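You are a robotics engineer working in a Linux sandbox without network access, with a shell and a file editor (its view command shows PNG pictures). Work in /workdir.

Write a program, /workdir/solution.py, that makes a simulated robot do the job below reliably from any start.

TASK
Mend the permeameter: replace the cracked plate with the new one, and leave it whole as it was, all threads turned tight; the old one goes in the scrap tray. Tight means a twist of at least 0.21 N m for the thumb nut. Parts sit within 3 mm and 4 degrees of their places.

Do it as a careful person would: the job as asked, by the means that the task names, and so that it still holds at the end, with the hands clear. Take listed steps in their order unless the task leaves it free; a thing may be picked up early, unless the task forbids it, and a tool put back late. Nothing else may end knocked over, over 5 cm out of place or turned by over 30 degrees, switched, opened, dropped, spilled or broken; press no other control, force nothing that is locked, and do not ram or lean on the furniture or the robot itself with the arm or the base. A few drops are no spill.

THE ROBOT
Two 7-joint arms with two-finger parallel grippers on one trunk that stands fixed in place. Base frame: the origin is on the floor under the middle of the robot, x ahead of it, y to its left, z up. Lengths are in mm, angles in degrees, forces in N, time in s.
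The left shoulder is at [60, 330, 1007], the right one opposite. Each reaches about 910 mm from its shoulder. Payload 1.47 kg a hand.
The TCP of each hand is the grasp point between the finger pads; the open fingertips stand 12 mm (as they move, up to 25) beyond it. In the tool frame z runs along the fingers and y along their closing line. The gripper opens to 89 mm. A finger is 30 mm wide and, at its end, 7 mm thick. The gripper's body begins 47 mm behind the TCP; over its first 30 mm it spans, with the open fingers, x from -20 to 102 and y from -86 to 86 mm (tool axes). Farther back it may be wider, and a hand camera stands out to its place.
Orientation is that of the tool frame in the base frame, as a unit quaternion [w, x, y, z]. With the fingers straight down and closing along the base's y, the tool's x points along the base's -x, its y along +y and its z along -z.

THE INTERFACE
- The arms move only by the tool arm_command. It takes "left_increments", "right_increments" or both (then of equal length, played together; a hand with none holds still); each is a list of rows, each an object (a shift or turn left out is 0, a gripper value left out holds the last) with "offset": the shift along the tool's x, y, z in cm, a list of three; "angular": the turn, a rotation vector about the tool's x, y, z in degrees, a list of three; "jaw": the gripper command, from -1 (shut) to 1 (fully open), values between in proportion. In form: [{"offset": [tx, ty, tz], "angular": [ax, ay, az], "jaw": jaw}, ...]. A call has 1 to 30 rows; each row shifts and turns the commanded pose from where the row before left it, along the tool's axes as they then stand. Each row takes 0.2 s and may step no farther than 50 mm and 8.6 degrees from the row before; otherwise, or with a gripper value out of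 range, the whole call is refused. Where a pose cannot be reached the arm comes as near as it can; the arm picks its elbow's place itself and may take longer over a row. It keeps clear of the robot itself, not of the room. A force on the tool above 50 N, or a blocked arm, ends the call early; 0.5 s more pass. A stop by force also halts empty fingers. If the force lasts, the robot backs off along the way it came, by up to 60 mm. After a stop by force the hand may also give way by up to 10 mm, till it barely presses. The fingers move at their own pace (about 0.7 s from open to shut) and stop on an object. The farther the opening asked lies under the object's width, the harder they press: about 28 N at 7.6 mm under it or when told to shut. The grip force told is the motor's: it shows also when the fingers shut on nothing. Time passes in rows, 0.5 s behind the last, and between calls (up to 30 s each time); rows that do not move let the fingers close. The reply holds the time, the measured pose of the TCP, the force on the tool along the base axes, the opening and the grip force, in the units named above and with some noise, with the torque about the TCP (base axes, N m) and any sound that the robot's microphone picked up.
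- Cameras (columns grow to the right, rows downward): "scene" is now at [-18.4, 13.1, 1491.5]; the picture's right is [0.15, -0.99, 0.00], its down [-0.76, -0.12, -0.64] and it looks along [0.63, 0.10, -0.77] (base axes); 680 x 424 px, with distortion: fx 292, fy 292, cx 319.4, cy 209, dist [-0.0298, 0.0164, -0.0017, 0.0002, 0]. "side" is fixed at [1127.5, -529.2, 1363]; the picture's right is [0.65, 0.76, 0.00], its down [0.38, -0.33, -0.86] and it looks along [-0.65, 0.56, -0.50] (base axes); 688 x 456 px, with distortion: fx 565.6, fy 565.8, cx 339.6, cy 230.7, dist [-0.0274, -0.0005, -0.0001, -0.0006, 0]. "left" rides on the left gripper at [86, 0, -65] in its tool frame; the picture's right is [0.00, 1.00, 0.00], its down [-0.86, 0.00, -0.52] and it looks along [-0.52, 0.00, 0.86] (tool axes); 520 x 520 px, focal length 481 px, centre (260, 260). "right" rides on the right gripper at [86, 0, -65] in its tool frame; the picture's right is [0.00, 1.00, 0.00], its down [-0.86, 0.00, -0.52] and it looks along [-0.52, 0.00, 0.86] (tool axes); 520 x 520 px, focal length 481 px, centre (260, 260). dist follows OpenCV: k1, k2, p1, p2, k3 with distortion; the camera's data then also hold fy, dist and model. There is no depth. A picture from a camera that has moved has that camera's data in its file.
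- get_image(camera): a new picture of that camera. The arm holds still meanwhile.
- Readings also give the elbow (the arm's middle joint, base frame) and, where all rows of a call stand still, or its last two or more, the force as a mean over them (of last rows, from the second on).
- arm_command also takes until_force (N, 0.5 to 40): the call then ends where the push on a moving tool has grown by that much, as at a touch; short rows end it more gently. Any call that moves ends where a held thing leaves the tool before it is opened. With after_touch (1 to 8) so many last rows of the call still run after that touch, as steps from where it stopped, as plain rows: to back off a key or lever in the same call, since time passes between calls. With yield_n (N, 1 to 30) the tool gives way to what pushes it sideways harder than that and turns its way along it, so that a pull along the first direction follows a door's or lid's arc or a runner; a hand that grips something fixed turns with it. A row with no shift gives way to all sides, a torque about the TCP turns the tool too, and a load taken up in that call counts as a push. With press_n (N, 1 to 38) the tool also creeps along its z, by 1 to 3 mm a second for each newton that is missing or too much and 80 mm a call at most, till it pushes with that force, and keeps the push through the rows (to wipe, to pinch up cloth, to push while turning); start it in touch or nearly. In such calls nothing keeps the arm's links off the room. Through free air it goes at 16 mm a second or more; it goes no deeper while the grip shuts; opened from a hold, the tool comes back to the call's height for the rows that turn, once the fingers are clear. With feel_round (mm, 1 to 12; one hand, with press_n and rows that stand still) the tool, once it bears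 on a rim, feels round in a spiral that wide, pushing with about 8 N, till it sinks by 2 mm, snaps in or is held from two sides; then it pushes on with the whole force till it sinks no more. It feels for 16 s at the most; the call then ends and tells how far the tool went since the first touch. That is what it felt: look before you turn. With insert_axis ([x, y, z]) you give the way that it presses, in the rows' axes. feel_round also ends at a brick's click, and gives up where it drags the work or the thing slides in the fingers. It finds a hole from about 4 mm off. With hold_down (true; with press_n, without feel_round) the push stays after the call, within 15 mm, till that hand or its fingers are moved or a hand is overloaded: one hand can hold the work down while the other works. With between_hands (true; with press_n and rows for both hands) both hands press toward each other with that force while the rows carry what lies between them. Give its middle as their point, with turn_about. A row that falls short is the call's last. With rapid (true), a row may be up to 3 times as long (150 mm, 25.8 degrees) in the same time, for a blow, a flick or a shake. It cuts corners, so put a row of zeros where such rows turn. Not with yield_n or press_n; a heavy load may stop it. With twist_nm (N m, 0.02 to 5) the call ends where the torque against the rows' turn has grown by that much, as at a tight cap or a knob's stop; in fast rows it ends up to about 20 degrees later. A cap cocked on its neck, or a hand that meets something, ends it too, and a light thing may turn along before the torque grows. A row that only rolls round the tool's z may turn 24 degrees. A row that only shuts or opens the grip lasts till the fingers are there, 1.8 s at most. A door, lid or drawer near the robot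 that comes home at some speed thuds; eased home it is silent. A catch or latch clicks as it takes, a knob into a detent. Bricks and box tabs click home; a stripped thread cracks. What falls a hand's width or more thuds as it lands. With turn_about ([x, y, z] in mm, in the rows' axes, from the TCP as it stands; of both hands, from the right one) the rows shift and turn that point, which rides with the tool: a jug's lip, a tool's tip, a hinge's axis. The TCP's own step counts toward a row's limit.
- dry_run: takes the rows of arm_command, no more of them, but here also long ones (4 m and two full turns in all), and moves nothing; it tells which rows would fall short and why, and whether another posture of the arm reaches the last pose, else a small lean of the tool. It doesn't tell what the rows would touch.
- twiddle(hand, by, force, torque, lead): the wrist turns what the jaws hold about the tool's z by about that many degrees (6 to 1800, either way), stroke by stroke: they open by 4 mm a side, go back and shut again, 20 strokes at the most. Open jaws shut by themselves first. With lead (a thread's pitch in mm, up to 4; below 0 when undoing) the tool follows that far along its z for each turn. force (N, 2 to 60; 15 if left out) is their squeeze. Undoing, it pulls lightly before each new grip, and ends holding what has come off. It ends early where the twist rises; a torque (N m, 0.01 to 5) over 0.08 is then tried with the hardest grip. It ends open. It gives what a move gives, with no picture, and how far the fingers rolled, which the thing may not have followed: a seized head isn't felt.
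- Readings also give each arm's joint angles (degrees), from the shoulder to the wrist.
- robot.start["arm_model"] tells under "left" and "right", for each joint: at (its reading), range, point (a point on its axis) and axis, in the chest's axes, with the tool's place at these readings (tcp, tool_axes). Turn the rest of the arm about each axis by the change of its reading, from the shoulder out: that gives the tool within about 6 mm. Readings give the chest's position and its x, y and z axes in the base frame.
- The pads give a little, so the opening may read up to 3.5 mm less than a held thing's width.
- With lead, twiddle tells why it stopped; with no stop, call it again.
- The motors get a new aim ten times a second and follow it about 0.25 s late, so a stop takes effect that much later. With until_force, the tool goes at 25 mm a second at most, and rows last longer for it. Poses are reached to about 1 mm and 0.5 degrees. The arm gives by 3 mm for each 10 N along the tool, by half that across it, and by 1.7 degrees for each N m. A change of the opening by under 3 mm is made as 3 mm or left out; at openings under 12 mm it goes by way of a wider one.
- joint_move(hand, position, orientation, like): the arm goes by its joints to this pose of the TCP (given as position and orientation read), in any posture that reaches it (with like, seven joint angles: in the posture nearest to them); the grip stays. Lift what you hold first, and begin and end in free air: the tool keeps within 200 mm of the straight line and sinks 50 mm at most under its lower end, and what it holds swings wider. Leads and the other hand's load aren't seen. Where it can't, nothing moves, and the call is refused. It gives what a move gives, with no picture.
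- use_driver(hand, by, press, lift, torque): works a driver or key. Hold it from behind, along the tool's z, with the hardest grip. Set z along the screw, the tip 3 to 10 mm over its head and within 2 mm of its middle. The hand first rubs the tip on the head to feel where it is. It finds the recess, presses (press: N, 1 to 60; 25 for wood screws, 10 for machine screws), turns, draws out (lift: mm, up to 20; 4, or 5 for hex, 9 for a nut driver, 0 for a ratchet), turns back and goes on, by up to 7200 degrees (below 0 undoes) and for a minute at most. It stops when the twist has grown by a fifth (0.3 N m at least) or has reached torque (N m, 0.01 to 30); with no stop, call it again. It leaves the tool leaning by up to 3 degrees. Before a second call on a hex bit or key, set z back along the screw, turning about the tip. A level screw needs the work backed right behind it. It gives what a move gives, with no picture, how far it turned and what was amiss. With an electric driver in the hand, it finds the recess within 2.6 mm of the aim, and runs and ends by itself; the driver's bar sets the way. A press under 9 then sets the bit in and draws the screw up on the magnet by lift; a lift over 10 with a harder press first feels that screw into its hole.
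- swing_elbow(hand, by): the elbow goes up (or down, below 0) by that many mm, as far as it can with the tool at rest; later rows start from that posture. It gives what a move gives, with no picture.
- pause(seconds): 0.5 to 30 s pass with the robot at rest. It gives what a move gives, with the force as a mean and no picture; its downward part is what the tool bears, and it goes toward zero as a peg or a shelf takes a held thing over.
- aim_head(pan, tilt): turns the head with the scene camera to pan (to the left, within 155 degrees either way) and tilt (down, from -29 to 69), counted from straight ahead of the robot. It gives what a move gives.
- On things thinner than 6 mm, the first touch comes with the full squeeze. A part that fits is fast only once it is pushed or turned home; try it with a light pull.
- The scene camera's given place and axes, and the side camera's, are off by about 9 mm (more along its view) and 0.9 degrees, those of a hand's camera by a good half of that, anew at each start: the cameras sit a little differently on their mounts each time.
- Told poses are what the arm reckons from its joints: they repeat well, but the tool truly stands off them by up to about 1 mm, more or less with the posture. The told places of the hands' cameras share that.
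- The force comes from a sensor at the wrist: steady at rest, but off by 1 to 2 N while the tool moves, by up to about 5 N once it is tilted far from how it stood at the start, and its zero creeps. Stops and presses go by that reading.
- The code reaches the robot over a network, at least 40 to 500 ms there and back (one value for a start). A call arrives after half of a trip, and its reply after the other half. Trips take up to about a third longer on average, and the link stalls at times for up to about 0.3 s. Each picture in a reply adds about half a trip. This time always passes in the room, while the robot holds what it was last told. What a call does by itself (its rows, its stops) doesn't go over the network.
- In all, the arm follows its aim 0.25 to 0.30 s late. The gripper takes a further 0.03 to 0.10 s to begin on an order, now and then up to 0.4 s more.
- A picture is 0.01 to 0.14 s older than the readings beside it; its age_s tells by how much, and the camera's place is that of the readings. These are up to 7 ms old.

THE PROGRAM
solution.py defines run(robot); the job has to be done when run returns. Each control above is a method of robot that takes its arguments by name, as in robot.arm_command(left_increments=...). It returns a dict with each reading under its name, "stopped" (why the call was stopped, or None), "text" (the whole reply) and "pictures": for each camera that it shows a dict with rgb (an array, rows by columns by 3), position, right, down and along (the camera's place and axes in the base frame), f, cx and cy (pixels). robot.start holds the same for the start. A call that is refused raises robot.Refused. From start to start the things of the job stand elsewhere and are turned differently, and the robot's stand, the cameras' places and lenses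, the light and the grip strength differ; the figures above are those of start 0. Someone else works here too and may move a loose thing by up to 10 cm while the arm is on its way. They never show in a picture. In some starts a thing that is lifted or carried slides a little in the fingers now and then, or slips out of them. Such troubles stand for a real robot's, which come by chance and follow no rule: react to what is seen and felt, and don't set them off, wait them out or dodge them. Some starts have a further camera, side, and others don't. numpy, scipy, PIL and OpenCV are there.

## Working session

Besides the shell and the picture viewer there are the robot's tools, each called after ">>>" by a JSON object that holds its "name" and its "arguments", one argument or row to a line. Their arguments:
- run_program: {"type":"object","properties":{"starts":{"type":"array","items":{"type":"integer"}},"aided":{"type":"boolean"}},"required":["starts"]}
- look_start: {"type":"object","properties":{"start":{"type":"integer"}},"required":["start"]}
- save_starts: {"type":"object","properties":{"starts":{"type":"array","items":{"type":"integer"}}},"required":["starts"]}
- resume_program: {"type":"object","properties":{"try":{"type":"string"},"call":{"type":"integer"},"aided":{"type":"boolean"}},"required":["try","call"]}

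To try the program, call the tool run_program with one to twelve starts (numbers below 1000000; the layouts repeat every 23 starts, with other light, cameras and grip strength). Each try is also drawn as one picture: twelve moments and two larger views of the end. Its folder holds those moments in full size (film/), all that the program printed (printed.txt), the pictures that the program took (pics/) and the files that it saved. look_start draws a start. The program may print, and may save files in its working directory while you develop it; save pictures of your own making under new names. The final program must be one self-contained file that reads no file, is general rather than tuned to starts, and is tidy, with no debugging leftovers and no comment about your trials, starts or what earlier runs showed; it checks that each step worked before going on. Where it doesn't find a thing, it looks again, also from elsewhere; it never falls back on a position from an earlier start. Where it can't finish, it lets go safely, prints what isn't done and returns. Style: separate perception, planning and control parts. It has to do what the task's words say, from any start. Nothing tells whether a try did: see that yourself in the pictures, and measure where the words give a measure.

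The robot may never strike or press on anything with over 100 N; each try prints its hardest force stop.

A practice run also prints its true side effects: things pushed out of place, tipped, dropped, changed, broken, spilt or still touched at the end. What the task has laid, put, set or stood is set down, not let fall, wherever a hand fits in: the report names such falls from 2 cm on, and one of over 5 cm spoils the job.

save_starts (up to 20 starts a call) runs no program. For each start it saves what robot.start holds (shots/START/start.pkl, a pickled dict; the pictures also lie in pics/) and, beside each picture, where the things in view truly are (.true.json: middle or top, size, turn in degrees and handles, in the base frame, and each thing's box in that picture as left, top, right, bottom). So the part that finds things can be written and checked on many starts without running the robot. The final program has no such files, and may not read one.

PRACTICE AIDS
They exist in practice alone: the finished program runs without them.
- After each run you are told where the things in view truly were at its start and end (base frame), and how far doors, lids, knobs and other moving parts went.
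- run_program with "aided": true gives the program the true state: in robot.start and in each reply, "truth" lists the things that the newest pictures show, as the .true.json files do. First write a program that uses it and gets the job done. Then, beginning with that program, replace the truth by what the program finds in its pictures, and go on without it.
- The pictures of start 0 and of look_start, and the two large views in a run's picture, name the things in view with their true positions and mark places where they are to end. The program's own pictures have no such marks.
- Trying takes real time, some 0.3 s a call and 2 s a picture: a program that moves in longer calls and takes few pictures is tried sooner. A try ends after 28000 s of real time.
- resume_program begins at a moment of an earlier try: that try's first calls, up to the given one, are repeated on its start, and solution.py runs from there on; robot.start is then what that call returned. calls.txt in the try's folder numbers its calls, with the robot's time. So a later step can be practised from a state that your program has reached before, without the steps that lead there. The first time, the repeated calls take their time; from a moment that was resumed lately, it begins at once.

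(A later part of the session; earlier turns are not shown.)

```bash
cd /workdir && sed -n 1,700p solution.py
```

```text
"""Mend the permeameter: take the cell apart, swap its cracked plate for the new one, and put it together tight.

Perception fits models of the parts to the cameras' pictures. Planning keeps a map of the bench and chooses grips,
places and ways. Control moves the arms by feel. The job strings the steps together and checks each of them.
"""

import itertools
from contextlib import suppress
from dataclasses import dataclass
from functools import cached_property, partial

import cv2
import numpy as np
from scipy import ndimage
from scipy.spatial.transform import Rotation

# ======================================================================
# GEOMETRY (mm, degrees; a pose is a 4 x 4 matrix in the base frame)
# ======================================================================

UP = np.array([0.0, 0.0, 1.0])
FINGERS_DOWN = np.diag([-1.0, 1.0, -1.0])


def rot(vector):
    return Rotation.from_rotvec(vector, degrees=True).as_matrix()


def rotvec(matrix):
    return Rotation.from_matrix(matrix).as_rotvec(degrees=True)


def pose(position=(0.0, 0.0, 0.0), matrix=np.eye(3)):
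    out = np.eye(4)
    out[:3, :3], out[:3, 3] = matrix, position
    return out


def upright(position, yaw=0.0):
    return pose(position, rot(yaw * UP))


def inverse(p):
    return pose(-p[:3, :3].T @ p[:3, 3], p[:3, :3].T)


def apply(p, points):
    return np.asarray(points) @ p[:3, :3].T + p[:3, 3]


def shifted(p, shift):
    return pose(p[:3, 3] + shift, p[:3, :3])


def at_height(p, z):
    return shifted(p, (z - p[2, 3]) * UP)


def turned_about(p, point, vector):
    return pose(point, rot(vector)) @ pose(-np.asarray(point)) @ p


def direction(angle):
    return np.array([np.cos(np.radians(angle)), np.sin(np.radians(angle)), 0.0])


def bearing(vector):
    return float(np.degrees(np.arctan2(vector[1], vector[0])))


def wrap(angle, period=360.0):
    return (angle + period / 2) % period - period / 2


def span(a, b):
    """Level distance between two points."""
    return float(np.hypot(a[0] - b[0], a[1] - b[1]))


def yaw_of(p):
    return bearing(p[:3, 0])


def tilt_of(p):
    return float(np.degrees(np.arccos(np.clip(abs(p[2, 2]), 0.0, 1.0))))


def tool_pose(position, yaw, swing=(0.0, 0.0, 0.0)):
    """Fingers down, turned by yaw, then swung about a level rotation vector."""
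    return pose(position, rot(swing) @ rot(yaw * UP) @ FINGERS_DOWN)


def yaw_and_swing(tool):
    axis = np.cross(-UP, tool[:3, 2])
    swing = axis / max(np.linalg.norm(axis), 1e-9) * tilt_of(tool)
    return bearing(-(rot(-swing) @ tool[:3, 0])), swing


def lean_toward(heading, angle):
    """The swing that points the fingers toward a compass heading."""
    return np.cross(-UP, direction(heading)) * angle



# ======================================================================
# MODELS of the robot and of the parts (a part's origin is the middle of its underside)
# ======================================================================

SHOULDER = {"left": np.array([60.0, 330.0, 1007.0]), "right": np.array([60.0, -330.0, 1007.0])}
ARM_LENGTH, WRIST_BACK, WRIST_ASIDE = 648.9, 247.0, 76.0
CAMERA = pose([86.0, 0.0, -65.0], np.array([[0.0, -0.8554, -0.518], [1.0, 0.0, 0.0], [0.0, -0.518, 0.8554]]))
WIDE_OPEN, PLAY = 89.0, 13.0    # the widest opening, and by how much the open fingers clear a part


def fingertip(opening):
    """How far the fingertips stand beyond the TCP; the fingers swing on links."""
    return np.sqrt(55.0 ** 2 - (35.465 - (WIDE_OPEN - opening) / 2) ** 2) - 29.34


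def hand_points(opening):
    """Points on the outside of the fingers, the body, the camera and the wrist, in the tool's axes."""
    fingers = [(x, sign * (opening / 2 + y), fingertip(opening) - z) for x in range(-15, 16, 6) for sign in (1, -1)
               for y, z in ((0, 0), (7, 0), (12, 25), (18, 32), (25, 40), (33, 47), (42, 55))]
    across = (-36, -12, 12, 36)
    return np.array([*fingers, *itertools.product((-20, 0, 20), across, [-47]), *itertools.product(range(-60, 41, 25), across, [-90]),
                     *itertools.product((70, 92, 115), (-16, 0, 16), [-60]), *itertools.product((-50, 0, 50), (-50, 0, 50), [-160]),
                     *itertools.product((-120, -60, 0, 50), (-55, 0, 55), [-230])])


def circle(radius, x=0.0, y=0.0, count=32):
    angle = np.arange(count) * 2 * np.pi / count
    return np.column_stack([x + radius * np.cos(angle), y + radius * np.sin(angle)])


def rectangle(length, width, x=0.0, y=0.0):
    return np.array([[1, 1], [-1, 1], [-1, -1], [1, -1]]) * [length / 2, width / 2] + [x, y]


def along_outline(outline, spacing):
    """Points along a closed outline with their unit tangents."""
    sides = np.roll(outline, -1, 0) - outline
    lengths = np.linalg.norm(sides, axis=1)
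    counts = np.maximum(1, np.round(lengths / spacing)).astype(int)
    index = np.repeat(np.arange(len(outline)), counts)
    share = np.concatenate([(np.arange(n) + 0.5) / n for n in counts])
    return outline[index] + share[:, None] * sides[index], (sides / lengths[:, None])[index]


def face_points(outline, level, scales):
    """Points spread over a level face, on shrunk copies of its outline."""
    flat = np.vstack([along_outline(outline, 6.0)[0] * scale for scale in scales])
    return np.column_stack([flat, np.full(len(flat), level)])


@dataclass
class Prism:
    """An upright solid.

    `edges` names those that show well: t(op) or only its f(ar) side, s(ides), b(ottom); c if it has the part's colour.
    """
    outline: np.ndarray
    low: float
    high: float
    edges: str = "ts"

    def moved(self, shift, edges):
        return Prism(self.outline + shift[:2], self.low + shift[2], self.high + shift[2], edges)

    @cached_property
    def faces(self):
        """Outward normals and offsets of the planes that bound it; the underside comes last."""
        hull = self.outline[cv2.convexHull(np.float32(self.outline), returnPoints=False)[:, 0]]
        sides = np.roll(hull, -1, 0) - hull
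        normals = np.column_stack([sides[:, 1], -sides[:, 0], np.zeros(len(hull))]) / np.linalg.norm(sides, axis=1)[:, None]
        return np.vstack([normals, UP, -UP]), np.r_[np.sum(normals[:, :2] * hull, 1), self.high, -self.low]


@dataclass(eq=False)
class Shape:
    """`face` is the flat outline of one colour, at `level`, by which the part is first picked out."""
    prisms: list
    colour: str
    face: np.ndarray
    level: float
    period: float = 0.0         # its look repeats after this turn; 0 if it is round


def corners_of(prisms):
    return np.vstack([np.column_stack([prism.outline, np.full(len(prism.outline), level)]) for prism in prisms for level in (prism.low, prism.high)])


def mark(outline, level):
    """A line on a face, such as the rim of a hole."""
    return Prism(outline, level, level, "t")


USUAL_BENCH_HEIGHT = 740.0      # only to begin the search; the true height is then seen and felt
BASE_TOP, GASKET_TOP, PIN_TOP, POST_X, POST_TOP = 17.5, 22.0, 45.0, 50.0, 110.0
HEAD_DISC_RADIUS, HEAD_DISC_TOP, TRAY_FLOOR = 29.0, 10.3, 4.0
PITCH, THREAD_TRAVEL = 1.25, 7.3
NUT_OUTLINE = circle(15.45 + 0.65 * np.cos(np.arange(56) * np.pi / 4), count=56)
HEAD_DISC = circle(HEAD_DISC_RADIUS)
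HEAD_OUTLINE = np.vstack([[[66, -16], [66, 16]], HEAD_DISC[3:14], [[-66, 16], [-66, -16]], HEAD_DISC[19:30]])

BASE = Shape([Prism(rectangle(132.3, 88), 0, BASE_TOP, "t"), Prism(circle(27), BASE_TOP, GASKET_TOP, "tc")]
             + [Prism(circle(4, x, count=16), BASE_TOP, POST_TOP - 1, "s") for x in (-POST_X, POST_X)]
             + [mark(circle(3.1, x, count=16), POST_TOP) for x in (-POST_X, POST_X)]
             + [Prism(circle(3, x, y, 8), BASE_TOP, PIN_TOP, "") for x in (-22, 22) for y in (-22, 22)]
             + [Prism(rectangle(176, 8), 4, 13, "")],
             "black", circle(27), GASKET_TOP, 180)
NEW_PLATE = Shape([Prism(circle(27.1), 1, 8.1, "tsb"), Prism(circle(27.1), 8.1, 8.1, "c")], "white", circle(27), 9)
OLD_PLATE = Shape([Prism(circle(27.1), 1, 8.1, "tsbc")], "brown", circle(27), 9)
RING = Shape([Prism(circle(27), 0, 40.3, "tsbc"), mark(circle(25.4), 40.3)], "brown", circle(27), 40)
HEAD = Shape([Prism(HEAD_DISC, 0, HEAD_DISC_TOP, "tsc"), Prism(rectangle(132.2, 32), 10.4, 22, "tsbc"), Prism(circle(2.55, count=12), 22, 42, "t")]
             + [mark(circle(4.9, x, count=16), 22) for x in (-POST_X, POST_X)], "blue", HEAD_OUTLINE, 22, 180)
HEAD_WITH_GASKET = Shape([Prism(circle(27), 0, 2, "b"), Prism(HEAD_DISC, 2, HEAD_DISC_TOP, "tsb"), *HEAD.prisms[1:]],
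                         "blue", HEAD.face, HEAD.level, HEAD.period)
NUT = Shape([Prism(NUT_OUTLINE, 0, 16.2, "tsc"), mark(circle(4.3, count=14), 16.2)], "black", circle(15.5), 16.2, 360 / 7)
NUT_WITH_HUB = Shape([Prism(NUT_OUTLINE, 5.4, 16.2, "tsbc"), Prism(circle(8, count=16), 0, 5.4, "tsbc"), NUT.prisms[1],
                      Prism(circle(4.3, count=14), 0, 0, "b")], "black", NUT.face, NUT.level, NUT.period)
TRAY_OUTLINE = np.vstack([circle(7, x, y, 12)[[3 * k, 3 * k + 1, 3 * k + 2, (3 * k + 3) % 12]] for k, (x, y) in enumerate(rectangle(135.7, 100.3))])
TRAY = Shape([Prism(TRAY_OUTLINE, 0, 27.3, "tc")], "red", rectangle(150, 115), 28, 180)

TRAY_WALLS = ([Prism(rectangle(150, 4, 0, y), 0, 28) for y in (-55.5, 55.5)]
              + [Prism(rectangle(4, 115, x, 0), 0, 28) for x in (-73, 73)])
CELL_BULK = [Prism(rectangle(176, 88), 0, BASE_TOP), Prism(rectangle(134, 58), 0, POST_TOP + 3)]


@dataclass(eq=False)
class Part:
    name: str
    shape: Shape
    width: float = 0.0          # between the pads
    tips: float = 0.0           # how far over its underside the fingertips grip
    waist: float = 0.0          # how far over its underside the middle of what they grip is
    seat: tuple = (0, 0, 0)     # its place in the cell
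    entry: float = 0.0          # its height in the cell when it meets the pins or posts that guide it
    place: np.ndarray = None    # where it was last seen

    @property
    def opening(self):
        return self.width + PLAY

    @property
    def thin(self):
        return self.shape.level < 10

    @property
    def reversible(self):
        """Whether it looks the same upside down."""
        return self.shape not in (NUT, HEAD)

    @property
    def all_round(self):
        """Its shape as seen from any side; upright, the nut and the head hide what they stand on."""
        return {NUT: NUT_WITH_HUB, HEAD: HEAD_WITH_GASKET}.get(self.shape, self.shape)

    def overturned(self, place):
        return place @ turned_about(np.eye(4), self.waist * UP, [180, 0, 0])


def cell_shape(stack, untouched=False):
    """The base with these parts on it. Once a part has been moved, its edges no longer tell where the base is."""
    top = next((part for part in reversed(stack) if part.shape is not NUT), Part("base", BASE))
    prisms = [prism.moved(np.zeros(3), prism.edges.replace("c", "") if stack else prism.edges) for prism in BASE.prisms]
    for part in stack:
        for prism in part.shape.prisms:
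            edges = "" if part is not top else prism.edges if untouched else "c" * ("c" in prism.edges)
            prisms.append(prism.moved(part.seat, edges))
    return Shape(prisms, top.shape.colour, top.shape.face, top.seat[2] + top.shape.level, 180)


# ======================================================================
# PERCEPTION
# ======================================================================

SEARCH_REACH = 130.0


def finger_boxes(opening):
    return [Prism(rectangle(34, 46, 0, sign * (opening / 2 + 22.5)), -50, fingertip(opening) + 1.5, "") for sign in (1, -1)]


def hidden(eye, points, prisms):
    """Which of the points the prisms hide from the eye; all in the prisms' frame."""
    rays = points - eye
    ends = 1 - 0.8 / np.linalg.norm(rays, axis=1)
    out = np.zeros(len(points), bool)
    for prism in prisms:
        if prism.high <= prism.low:
            continue
        normals, offsets = prism.faces
        rate = rays @ normals.T
        cut = (offsets - 0.3 - normals @ eye) / np.where(np.abs(rate) < 1e-9, 1e-9, rate)
        enter = np.where(rate < 0, cut, 0).max(1)
        leave = np.where(rate >= 0, cut, np.inf).min(1)
        out |= enter < np.minimum(leave, ends)
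    return out


class Picture:
    """A picture with its camera. `screens` are (pose, prisms) known to stand in the view; `cast` is the camera's tint."""

    def __init__(self, data, tcp=None, opening=None, mount=np.eye(4), cast=None):
        axes = Rotation.from_matrix(np.column_stack([data["right"], data["down"], data["along"]])).as_matrix()
        self.told, self.screens = pose(data["position"], axes), []
        if tcp is not None:
            self.tool = pose(tcp, axes @ CAMERA[:3, :3].T)
            self.told, self.screens = self.tool @ CAMERA, [(self.tool, finger_boxes(opening))]
        self.camera = self.told @ mount
        self.focal = np.array([data["f"], data.get("fy", data["f"])])
        self.centre = np.array([data["cx"], data["cy"]])
        self.distortion = np.array(data.get("dist", np.zeros(5)), float)
        self.rgb = cv2.GaussianBlur(np.float32(data["rgb"]), (0, 0), 0.7)
        self.tones, self.cast = self._tones(cv2.GaussianBlur(self.rgb, (0, 0), 0.8), cast)
        self.colours = {}
        self.grain = float(np.median(np.linalg.norm(self.rgb[:, 2:] - self.rgb[:, :-2], axis=2))) / 2

    @staticmethod
    def _tones(rgb, cast):
        """Log brightness, red over green and red over blue, counted from the grey of the bench; and that grey's tint."""
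        log = np.log(rgb + 4)
        tones = np.dstack([log.mean(2), log[..., 0] - log[..., 1], log[..., 0] - log[..., 2]])
        sample = tones[::3, ::3].reshape(-1, 3)
        tint = np.abs(sample[:, 1:] - (np.median(sample[:, 1:], 0) if cast is None else cast)).max(1)
        greys = sample[tint <= max(0.25, np.percentile(tint, 2))]
        grey = np.median(greys[greys[:, 0] > np.percentile(greys[:, 0], 70) - 0.5], 0)
        return tones - grey, grey[1:] if cast is None else cast

    def project(self, points):
        local = apply(inverse(self.camera), points)
        x, y = np.moveaxis(local[..., :2] / np.maximum(local[..., 2:], 1.0), -1, 0)
        k1, k2, p1, p2, k3 = self.distortion
        r2 = np.minimum(x * x + y * y, 4.0)
        gain = 1 + r2 * (k1 + r2 * (k2 + r2 * k3))
        bent = np.stack([x * gain + 2 * p1 * x * y + p2 * (r2 + 2 * x * x), y * gain + p1 * (r2 + 2 * y * y) + 2 * p2 * x * y], -1)
        return bent * self.focal + self.centre

    def shows(self, points, margin=3):
        pixels = self.project(points)
        out = np.all((pixels >= margin) & (pixels <= np.array(self.rgb.shape[1::-1]) - 1 - margin), axis=1)
        for place, prisms in self.screens:
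            back = inverse(place)
            out[out] = ~hidden(apply(back, self.camera[:3, 3]), apply(back, points[out]), prisms)
        return out

    @staticmethod
    def sample(layer, pixels):
        return cv2.remap(layer, np.float32(pixels), None, cv2.INTER_LINEAR, borderMode=cv2.BORDER_REPLICATE)
< truncated lines 350-442 >
...l = np.zeros(12), 0, 0
    mount = inverse(pictures[0].told) @ pictures[0].camera
    rounds = [(w, shape.colour) for w in (20, 14, 10, 6, 4)] if rough else [(6, None), (4, None)]
    for window, colour in rounds + [(w, None) for w in (3, 2.5, 2, 1.5, 1.2, 1.2)]:
        normal, pull = np.diag(prior), -prior * state
        place, found, total = guess @ twist(state[:6]), 0, 0
        for picture in pictures:
            picture.camera = picture.told @ mount @ twist(state[6:])
            points, tangents = visible_edges(picture, shape, place, bool(colour))
            if not len(points):
                continue
            world = apply(place, points)
            pixels = picture.project(world)
            normals = (picture.project(apply(place, points + 0.1 * tangents)) - pixels)[:, ::-1] * [-1, 1]
            normals /= np.maximum(np.linalg.norm(normals, axis=1, keepdims=True), 1e-9)
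            offset, weight = edge_offsets(picture, pixels, normals, window, colour)
            found, total = found + np.sum((weight > 0) * (np.abs(offset) < 1.5)), total + len(points)
            local = apply(inverse(picture.camera), world)
            by_camera = np.column_stack([normals, -np.sum(normals * local[:, :2], 1) / local[:, 2]]) * picture.focal[0] / local[:, 2:]
            by_part = by_camera @ picture.camera[:3, :3].T @ place[:3, :3]
            slopes = np.hstack([by_part, np.radians(np.cross(points, by_part)), -by_camera, -np.radians(np.cross(local, by_camera))])
            weight = weight / (1 + (offset / (0.7 * window)) ** 2) / (16 if colour else 4)
            normal, pull = normal + slopes.T @ (weight[:, None] * slopes), pull + slopes.T @ (weight * offset)
        state += np.linalg.solve(normal, pull)
    return Fit(guess @ twist(state[:6]), mount @ twist(state[6:]), found / max(total, 1), total)


def level_grid(middle, reach, step, z):
    """Points of a level square, indexed [y, x]."""
    offsets = np.arange(-reach, reach + step / 2, step)
    x, y = np.meshgrid(middle[0] + offsets, middle[1] + offsets)
    return np.dstack([x, y, np.full_like(x, z)])


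def stamp(outline, yaw, step, grow=0.0):
    """A turned outline, grown by a margin, as a mask on a grid."""
    half = int((np.linalg.norm(outline, axis=1).max() + 14) / step) + 1
    corners = outline @ rot(yaw * UP)[:2, :2].T / step + half
    mask = cv2.fillPoly(np.zeros((2 * half + 1,) * 2, np.uint8), [np.int32(np.round(corners * 16))], 1, shift=4)
    return ndimage.distance_transform_edt(mask == 0) * step <= grow


def blobs(picture, shape, floor, middle, reach, count=3):
    """The likeliest places of a part standing at height `floor`, by the colour and outline of its face."""
    step = max(2.0, reach / 100)
    grid = level_grid(middle, reach + 80, step, floor + shape.level)
    seen = np.float32(picture.shows(grid.reshape(-1, 3)).reshape(grid.shape[:2]))
    colour = picture.sample(picture.colour(shape.colour), picture.project(grid)) * seen

    def mean_over(mask):
        kernel = np.float32(mask) / mask.sum()
        share = cv2.filter2D(seen, -1, kernel, borderType=cv2.BORDER_CONSTANT)
        return cv2.filter2D(colour, -1, kernel, borderType=cv2.BORDER_CONSTANT) / np.maximum(share, 0.2), share

    yaws = np.arange(0, 180, 7.5) if shape.period == 180 else [0.0]
    scores = []
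    for yaw in yaws:
        inside, share = mean_over(stamp(shape.face, yaw, step))
        around, _ = mean_over(stamp(shape.face, yaw, step, 12) & ~stamp(shape.face, yaw, step, 2))
        scores.append((inside - around) * np.clip(share / 0.7, 0, 1))
    best, turn = np.max(scores, 0), np.argmax(scores, 0)
    best[np.linalg.norm(grid[..., :2] - middle[:2], axis=2) > reach] = 0
    found = []
    while len(found) < count and best.max() > 0.25:
        cell = np.unravel_index(best.argmax(), best.shape)
        found.append((float(best[cell]), upright(grid[cell] - shape.level * UP, yaws[turn[cell]])))
        best[np.linalg.norm(grid - grid[cell], axis=2) < 1.5 * np.linalg.norm(shape.face, axis=1).min()] = 0
    return found


def purity(picture, shape, place):
    """How much of the part's visible face has the part's colour; white may lie in shade, and black may gleam."""
    points = face_points(shape.face, shape.level, (0.5, 0.65, 0.8))
    eye = apply(inverse(place), picture.camera[:3, 3])
    points = apply(place, points[picture.shows(apply(place, points)) & ~hidden(eye, points, shape.prisms)])
    if len(points) < 8:
        return 0.0
    colour = picture.colour({"white": "pale", "black": "dark"}.get(shape.colour, shape.colour))
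    return float(picture.sample(colour, picture.project(points)[None]).mean())


def best_fit(picture, shape, guesses, spread, rough=False):
    """The best of the fits from several guesses, or None if none has both the edges and the colour."""
    if shape is NUT:
        guesses = [guess @ upright((0, 0, 0), turn) for guess in guesses for turn in (0, 17, 34)]
    fits = [fit_edges([picture], shape, guess, spread, rough=rough) for guess in guesses]
    fits = [fit for fit in fits if fit.edges >= 22 and fit.support > 0.62 and purity(picture, shape, fit.place) > 0.55]
    return max(fits, key=lambda fit: fit.support, default=None)


def find(picture, shape, expected, reach, depth=0.3, possible=lambda point: True):
    """Where an upright part stands, within `reach` of where it is expected; None if it is not seen.

    `depth` is how far its height may seem to be off; `possible` tells whether it can stand at a point.
    """
    spread = [6, 6, depth, 0, 0, 10 if shape.period else 0]
    fit = best_fit(picture, shape, [expected], spread)
    if fit is None or fit.support < 0.85 or not possible(fit.place[:3, 3]):
        fits = [fit]
        for _, place in blobs(picture, shape, expected[2, 3], expected[:3, 3], reach):
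            hidden_turn = shape.period == 180 and len(shape.face) == len(BASE.face)
            turns = np.arange(0, 180, 10) if hidden_turn else [0]
            fits.append(best_fit(picture, shape, [place @ upright((0, 0, 0), turn) for turn in turns], spread, True))
        fits = [f for f in fits if f and possible(f.place[:3, 3])]
        fit = max(fits, key=lambda f: f.support - span(f.place[:3, 3], expected[:3, 3]) / 1000, default=None)
    if fit is None:
        return None
    turn = wrap(yaw_of(fit.place) - yaw_of(expected), shape.period) if shape.period else 0.0
    return upright(fit.place[:3, 3], yaw_of(expected) + turn)


def find_whole(picture, shape, expected, reach):
    """As `find`, but only if most of the thing is in the picture and its edges show clearly."""
    place = find(picture, shape, expected, reach)
    if place is None or picture.shows(apply(place, face_points(shape.face, shape.level, [1]))).mean() < 0.7:
        return None
    return place if fit_edges([picture], shape, place, np.zeros(6)).support > 0.72 else None


def find_cell(picture, stacks, expected):
    """Where the cell stands, if it is seen with one of these stacks of parts on it."""
    shape, spread = cell_shape(stacks[0]), [3, 3, 0, 0, 0, 3]
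    fit = fit_edges([picture], shape, expected, spread)
    if fit.support < 0.9:
        guesses = [fit.place @ upright((x, y, 0), turn) for x, y in circle(5, count=6) for turn in (-3, 3)]
        fit = max([fit] + [fit_edges([picture], shape, guess, spread) for guess in guesses], key=lambda f: f.support)
    if fit.edges >= 50 and fit.support > 0.75:
        return fit.place
    places = (find(picture, cell_shape(stack), expected, SEARCH_REACH) for stack in stacks)
    return next((place for place in places if place is not None), None)


def find_on_cell(picture, part, seat):
    """The pose of a part that lies on the cell, be it seated or caught higher up; None if it is not there."""
    spread = [3, 3, 3, 3, 3, 10 if part.shape.period else 0]
    fit = best_fit(picture, part.shape, [seat], spread)
    if fit is None or fit.support < 0.8:
        rises = np.linspace(0, part.entry - part.seat[2], 5)
        fits = [fit, best_fit(picture, part.shape, [shifted(seat, rise * UP) for rise in rises], [8, 8, 4, 8, 8, spread[5]], True)]
        fit = max((f for f in fits if f), key=lambda f: f.support, default=None)
    if fit is None:
        return None
    height, play = (fit.place[2, 3], 3) if part.shape is NUT else (seat[2, 3], 0)
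    if abs(fit.place[2, 3] - height) < 4.5 and tilt_of(fit.place) < 5:
        guesses = [upright([*place[:2, 3], height], yaw_of(fit.place)) for place in (fit.place, seat)]
        level = best_fit(picture, part.shape, guesses, [3, 3, play, 0, 0, spread[5]])
        if level is not None and level.support > min(fit.support - 0.1, 0.8):
            return level.place
    return fit.place


def lumps(pictures, shape, middle, count=5):
    """The likeliest middles of something of the part's colour near a point of the bench, where the pictures agree."""
    step, radii = 4.0, np.linalg.norm(shape.face, axis=1)
    grid = np.stack([level_grid(middle, SEARCH_REACH, step, middle[2] + z) for z in np.arange(2, POST_TOP + 15, step)])
    points = grid.reshape(-1, 3)
    colours = np.array([picture.sample(picture.colour(shape.colour), picture.project(np.vstack(grid))).ravel() for picture in pictures])
    likely, hull = np.sum(colours > 0.5, 0) >= 3, np.zeros(len(points))
    seen = np.array([picture.shows(points[likely]) for picture in pictures])
    hull[likely] = (np.sum(colours[:, likely] * seen, 0) / np.maximum(seen.sum(0), 3)) ** 4
    bulk = ndimage.gaussian_filter(hull.reshape(grid.shape[:3]), 0.4 * radii.min() / step, mode="constant").ravel()
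    for _ in range(count):
        near = np.linalg.norm(points - points[bulk.argmax()], axis=1) < 1.4 * radii.max()
        if bulk.max() > 0.15:
            yield np.average(points[near], 0, hull[near] ** 2)
        bulk[near] = 0


def colour_within(picture, shape, place):
    """How much each pixel within the part's outline has the part's colour."""
    mask = np.zeros(picture.rgb.shape[:2], np.uint8)
    for prism in (prism for prism in shape.prisms if "c" in prism.edges):
        cv2.fillConvexPoly(mask, cv2.convexHull(np.int32(picture.project(apply(place, corners_of([prism]))))), 1)
    return picture.colour(shape.colour)[mask > 0]


def find_fallen(pictures, part, middle, gap):
    """The pose of a part that stands, lies or leans near a point of the bench; None if it is not made out.

    `gap` tells how far some points are from the bench and the other things: the part has to rest on them.
    """
    shape, spread = part.all_round, [8, 8, 8, 20, 20, 20 * bool(part.shape.period)]
    spins = np.arange(0, max(shape.period, 1), 20)

    def merit(fit):
        return fit.support - 0.03 * min(abs(gap(apply(fit.place, corners_of(shape.prisms)))), 8)

    for point in lumps(pictures, shape, middle):
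        clear = [picture for picture in pictures if picture.shows(point[None], 15)[0]]
        if len(clear) < 2 or gap(point[None]) < 0:
            continue
        fits = []
        for tilt in range(0, 91 if part.reversible else 181, 30):
            guesses = [pose(point, rot(tilt * direction(heading))) @ upright(-part.waist * UP, spin)
                       for heading in range(0, 360 if tilt % 180 else 1, 30) for spin in spins]
            guesses.sort(key=lambda place: sum(np.sum(0.5 - colour_within(picture, shape, place)) for picture in clear))
            fits += [fit_edges(clear, shape, guess, spread, rough=True) for guess in guesses[:4]]
        guesses = [fit.place for fit in sorted(fits, key=merit)[-3:]]
        guesses += [part.overturned(guess) for guess in guesses if not part.reversible]
        fit = max((fit_edges(clear, shape, guess, spread) for guess in guesses), key=merit)
        colour = np.concatenate([colour_within(picture, shape, fit.place) for picture in clear])
        if fit.edges >= 80 and fit.support > 0.75 and colour.mean() > 0.5 and gap(apply(fit.place, [part.waist * UP])) > 0:
            return fit.place
    return None


def find_in_hand(picture, shape, held):
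    """A gripped part's pose in the tool's axes, given how it was thought to sit; None if it is not made out.

    The pads leave it free only to slide between them and to tip about their closing line.
    """
    guess, yaw = picture.tool @ held, {HEAD.period: 2, NUT.period: 10}.get(shape.period, 0)
    slides = [(x, 0, z) for x in (0, -4, 4) for z in (0, -3, -6, -9, 3)]
    best, needed = None, 0.0
    for shifts, tips in ((slides[:1], [0]), (slides, [0]), (slides, [-20, -12, -5, 5, 12, 20])):
        guesses = [guess @ pose(shift, rot([0, tip, 0])) for shift in shifts for tip in tips]
        spread = [3, 1.5, 3, 0, 5 * any(tips), yaw]
        fit = best_fit(picture, shape, guesses, spread)
        if fit is not None and fit.support > needed + 0.1 * any(tips):
            best, needed = fit_edges([picture], shape, fit.place, spread), fit.support
        if needed > 0.82:
            break
    if best is None:
        return None
    change = inverse(guess) @ best.place
    tip = np.degrees(np.arctan2(change[0, 2], change[2, 2]))
    return held @ pose(change[:3, 3], rot([0, tip, 0])) @ upright((0, 0, 0), yaw_of(change) if shape is HEAD else 0.0)


def calibrate(pictures, places, shape):
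    """The camera's true seat on the hand, and the part's pose, from views all round and what each of them found."""
    rows = [np.hstack([np.eye(3), -picture.told[:3, :3]]) for picture in pictures] + [np.eye(6)[3:] / 20]
    values = [apply(place, shape.level * UP) for place in places] + [np.zeros(3)]
    solution = np.linalg.lstsq(np.vstack(rows), np.concatenate(values), rcond=None)[0]
    for picture in pictures:
        picture.camera = picture.told @ pose(solution[3:])
    yaw = yaw_of(places[0]) + np.mean([wrap(yaw_of(place) - yaw_of(places[0]), 180) for place in places])
    return fit_edges(pictures, shape, upright(solution[:3] - shape.level * UP, yaw), [4, 4, 4, 0, 0, 3],
                     [4, 4, 6, 0.6, 0.6, 0.6], rough=True)


def plain_votes(picture, grid, start):
    """+1 where the picture shows bare top joined to the cells marked `start`, -1 where it shows anything else."""
    pixels = picture.project(grid)
    seen = picture.shows(grid.reshape(-1, 3)).reshape(grid.shape[:2])
    smooth = cv2.GaussianBlur(picture.tones, (0, 0), max(1.0, picture.focal[0] / 240)) * [1, 3, 3]
    slope = np.sqrt(sum(np.sum(np.gradient(smooth, axis=k) ** 2, 2) for k in (0, 1)))
    slope = picture.sample(cv2.dilate(np.float32(slope), np.ones((3, 3))), pixels)
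    tones = picture.sample(np.float32(smooth), pixels)
    if not np.any(seen & start):
        return np.zeros(grid.shape[:2])
    like = np.abs(tones - np.median(tones[seen & start], 0)).max(2) < 0.33
    plain = ndimage.binary_opening(seen & like & (slope < 0.006 + 2.2 * np.median(slope[seen & start])), iterations=2)
    labels, _ = ndimage.label(plain)
    joined = np.isin(labels, labels[plain & start])
    return np.where(joined, 1.0, -1.0) * ndimage.binary_erosion(seen, iterations=3)
```

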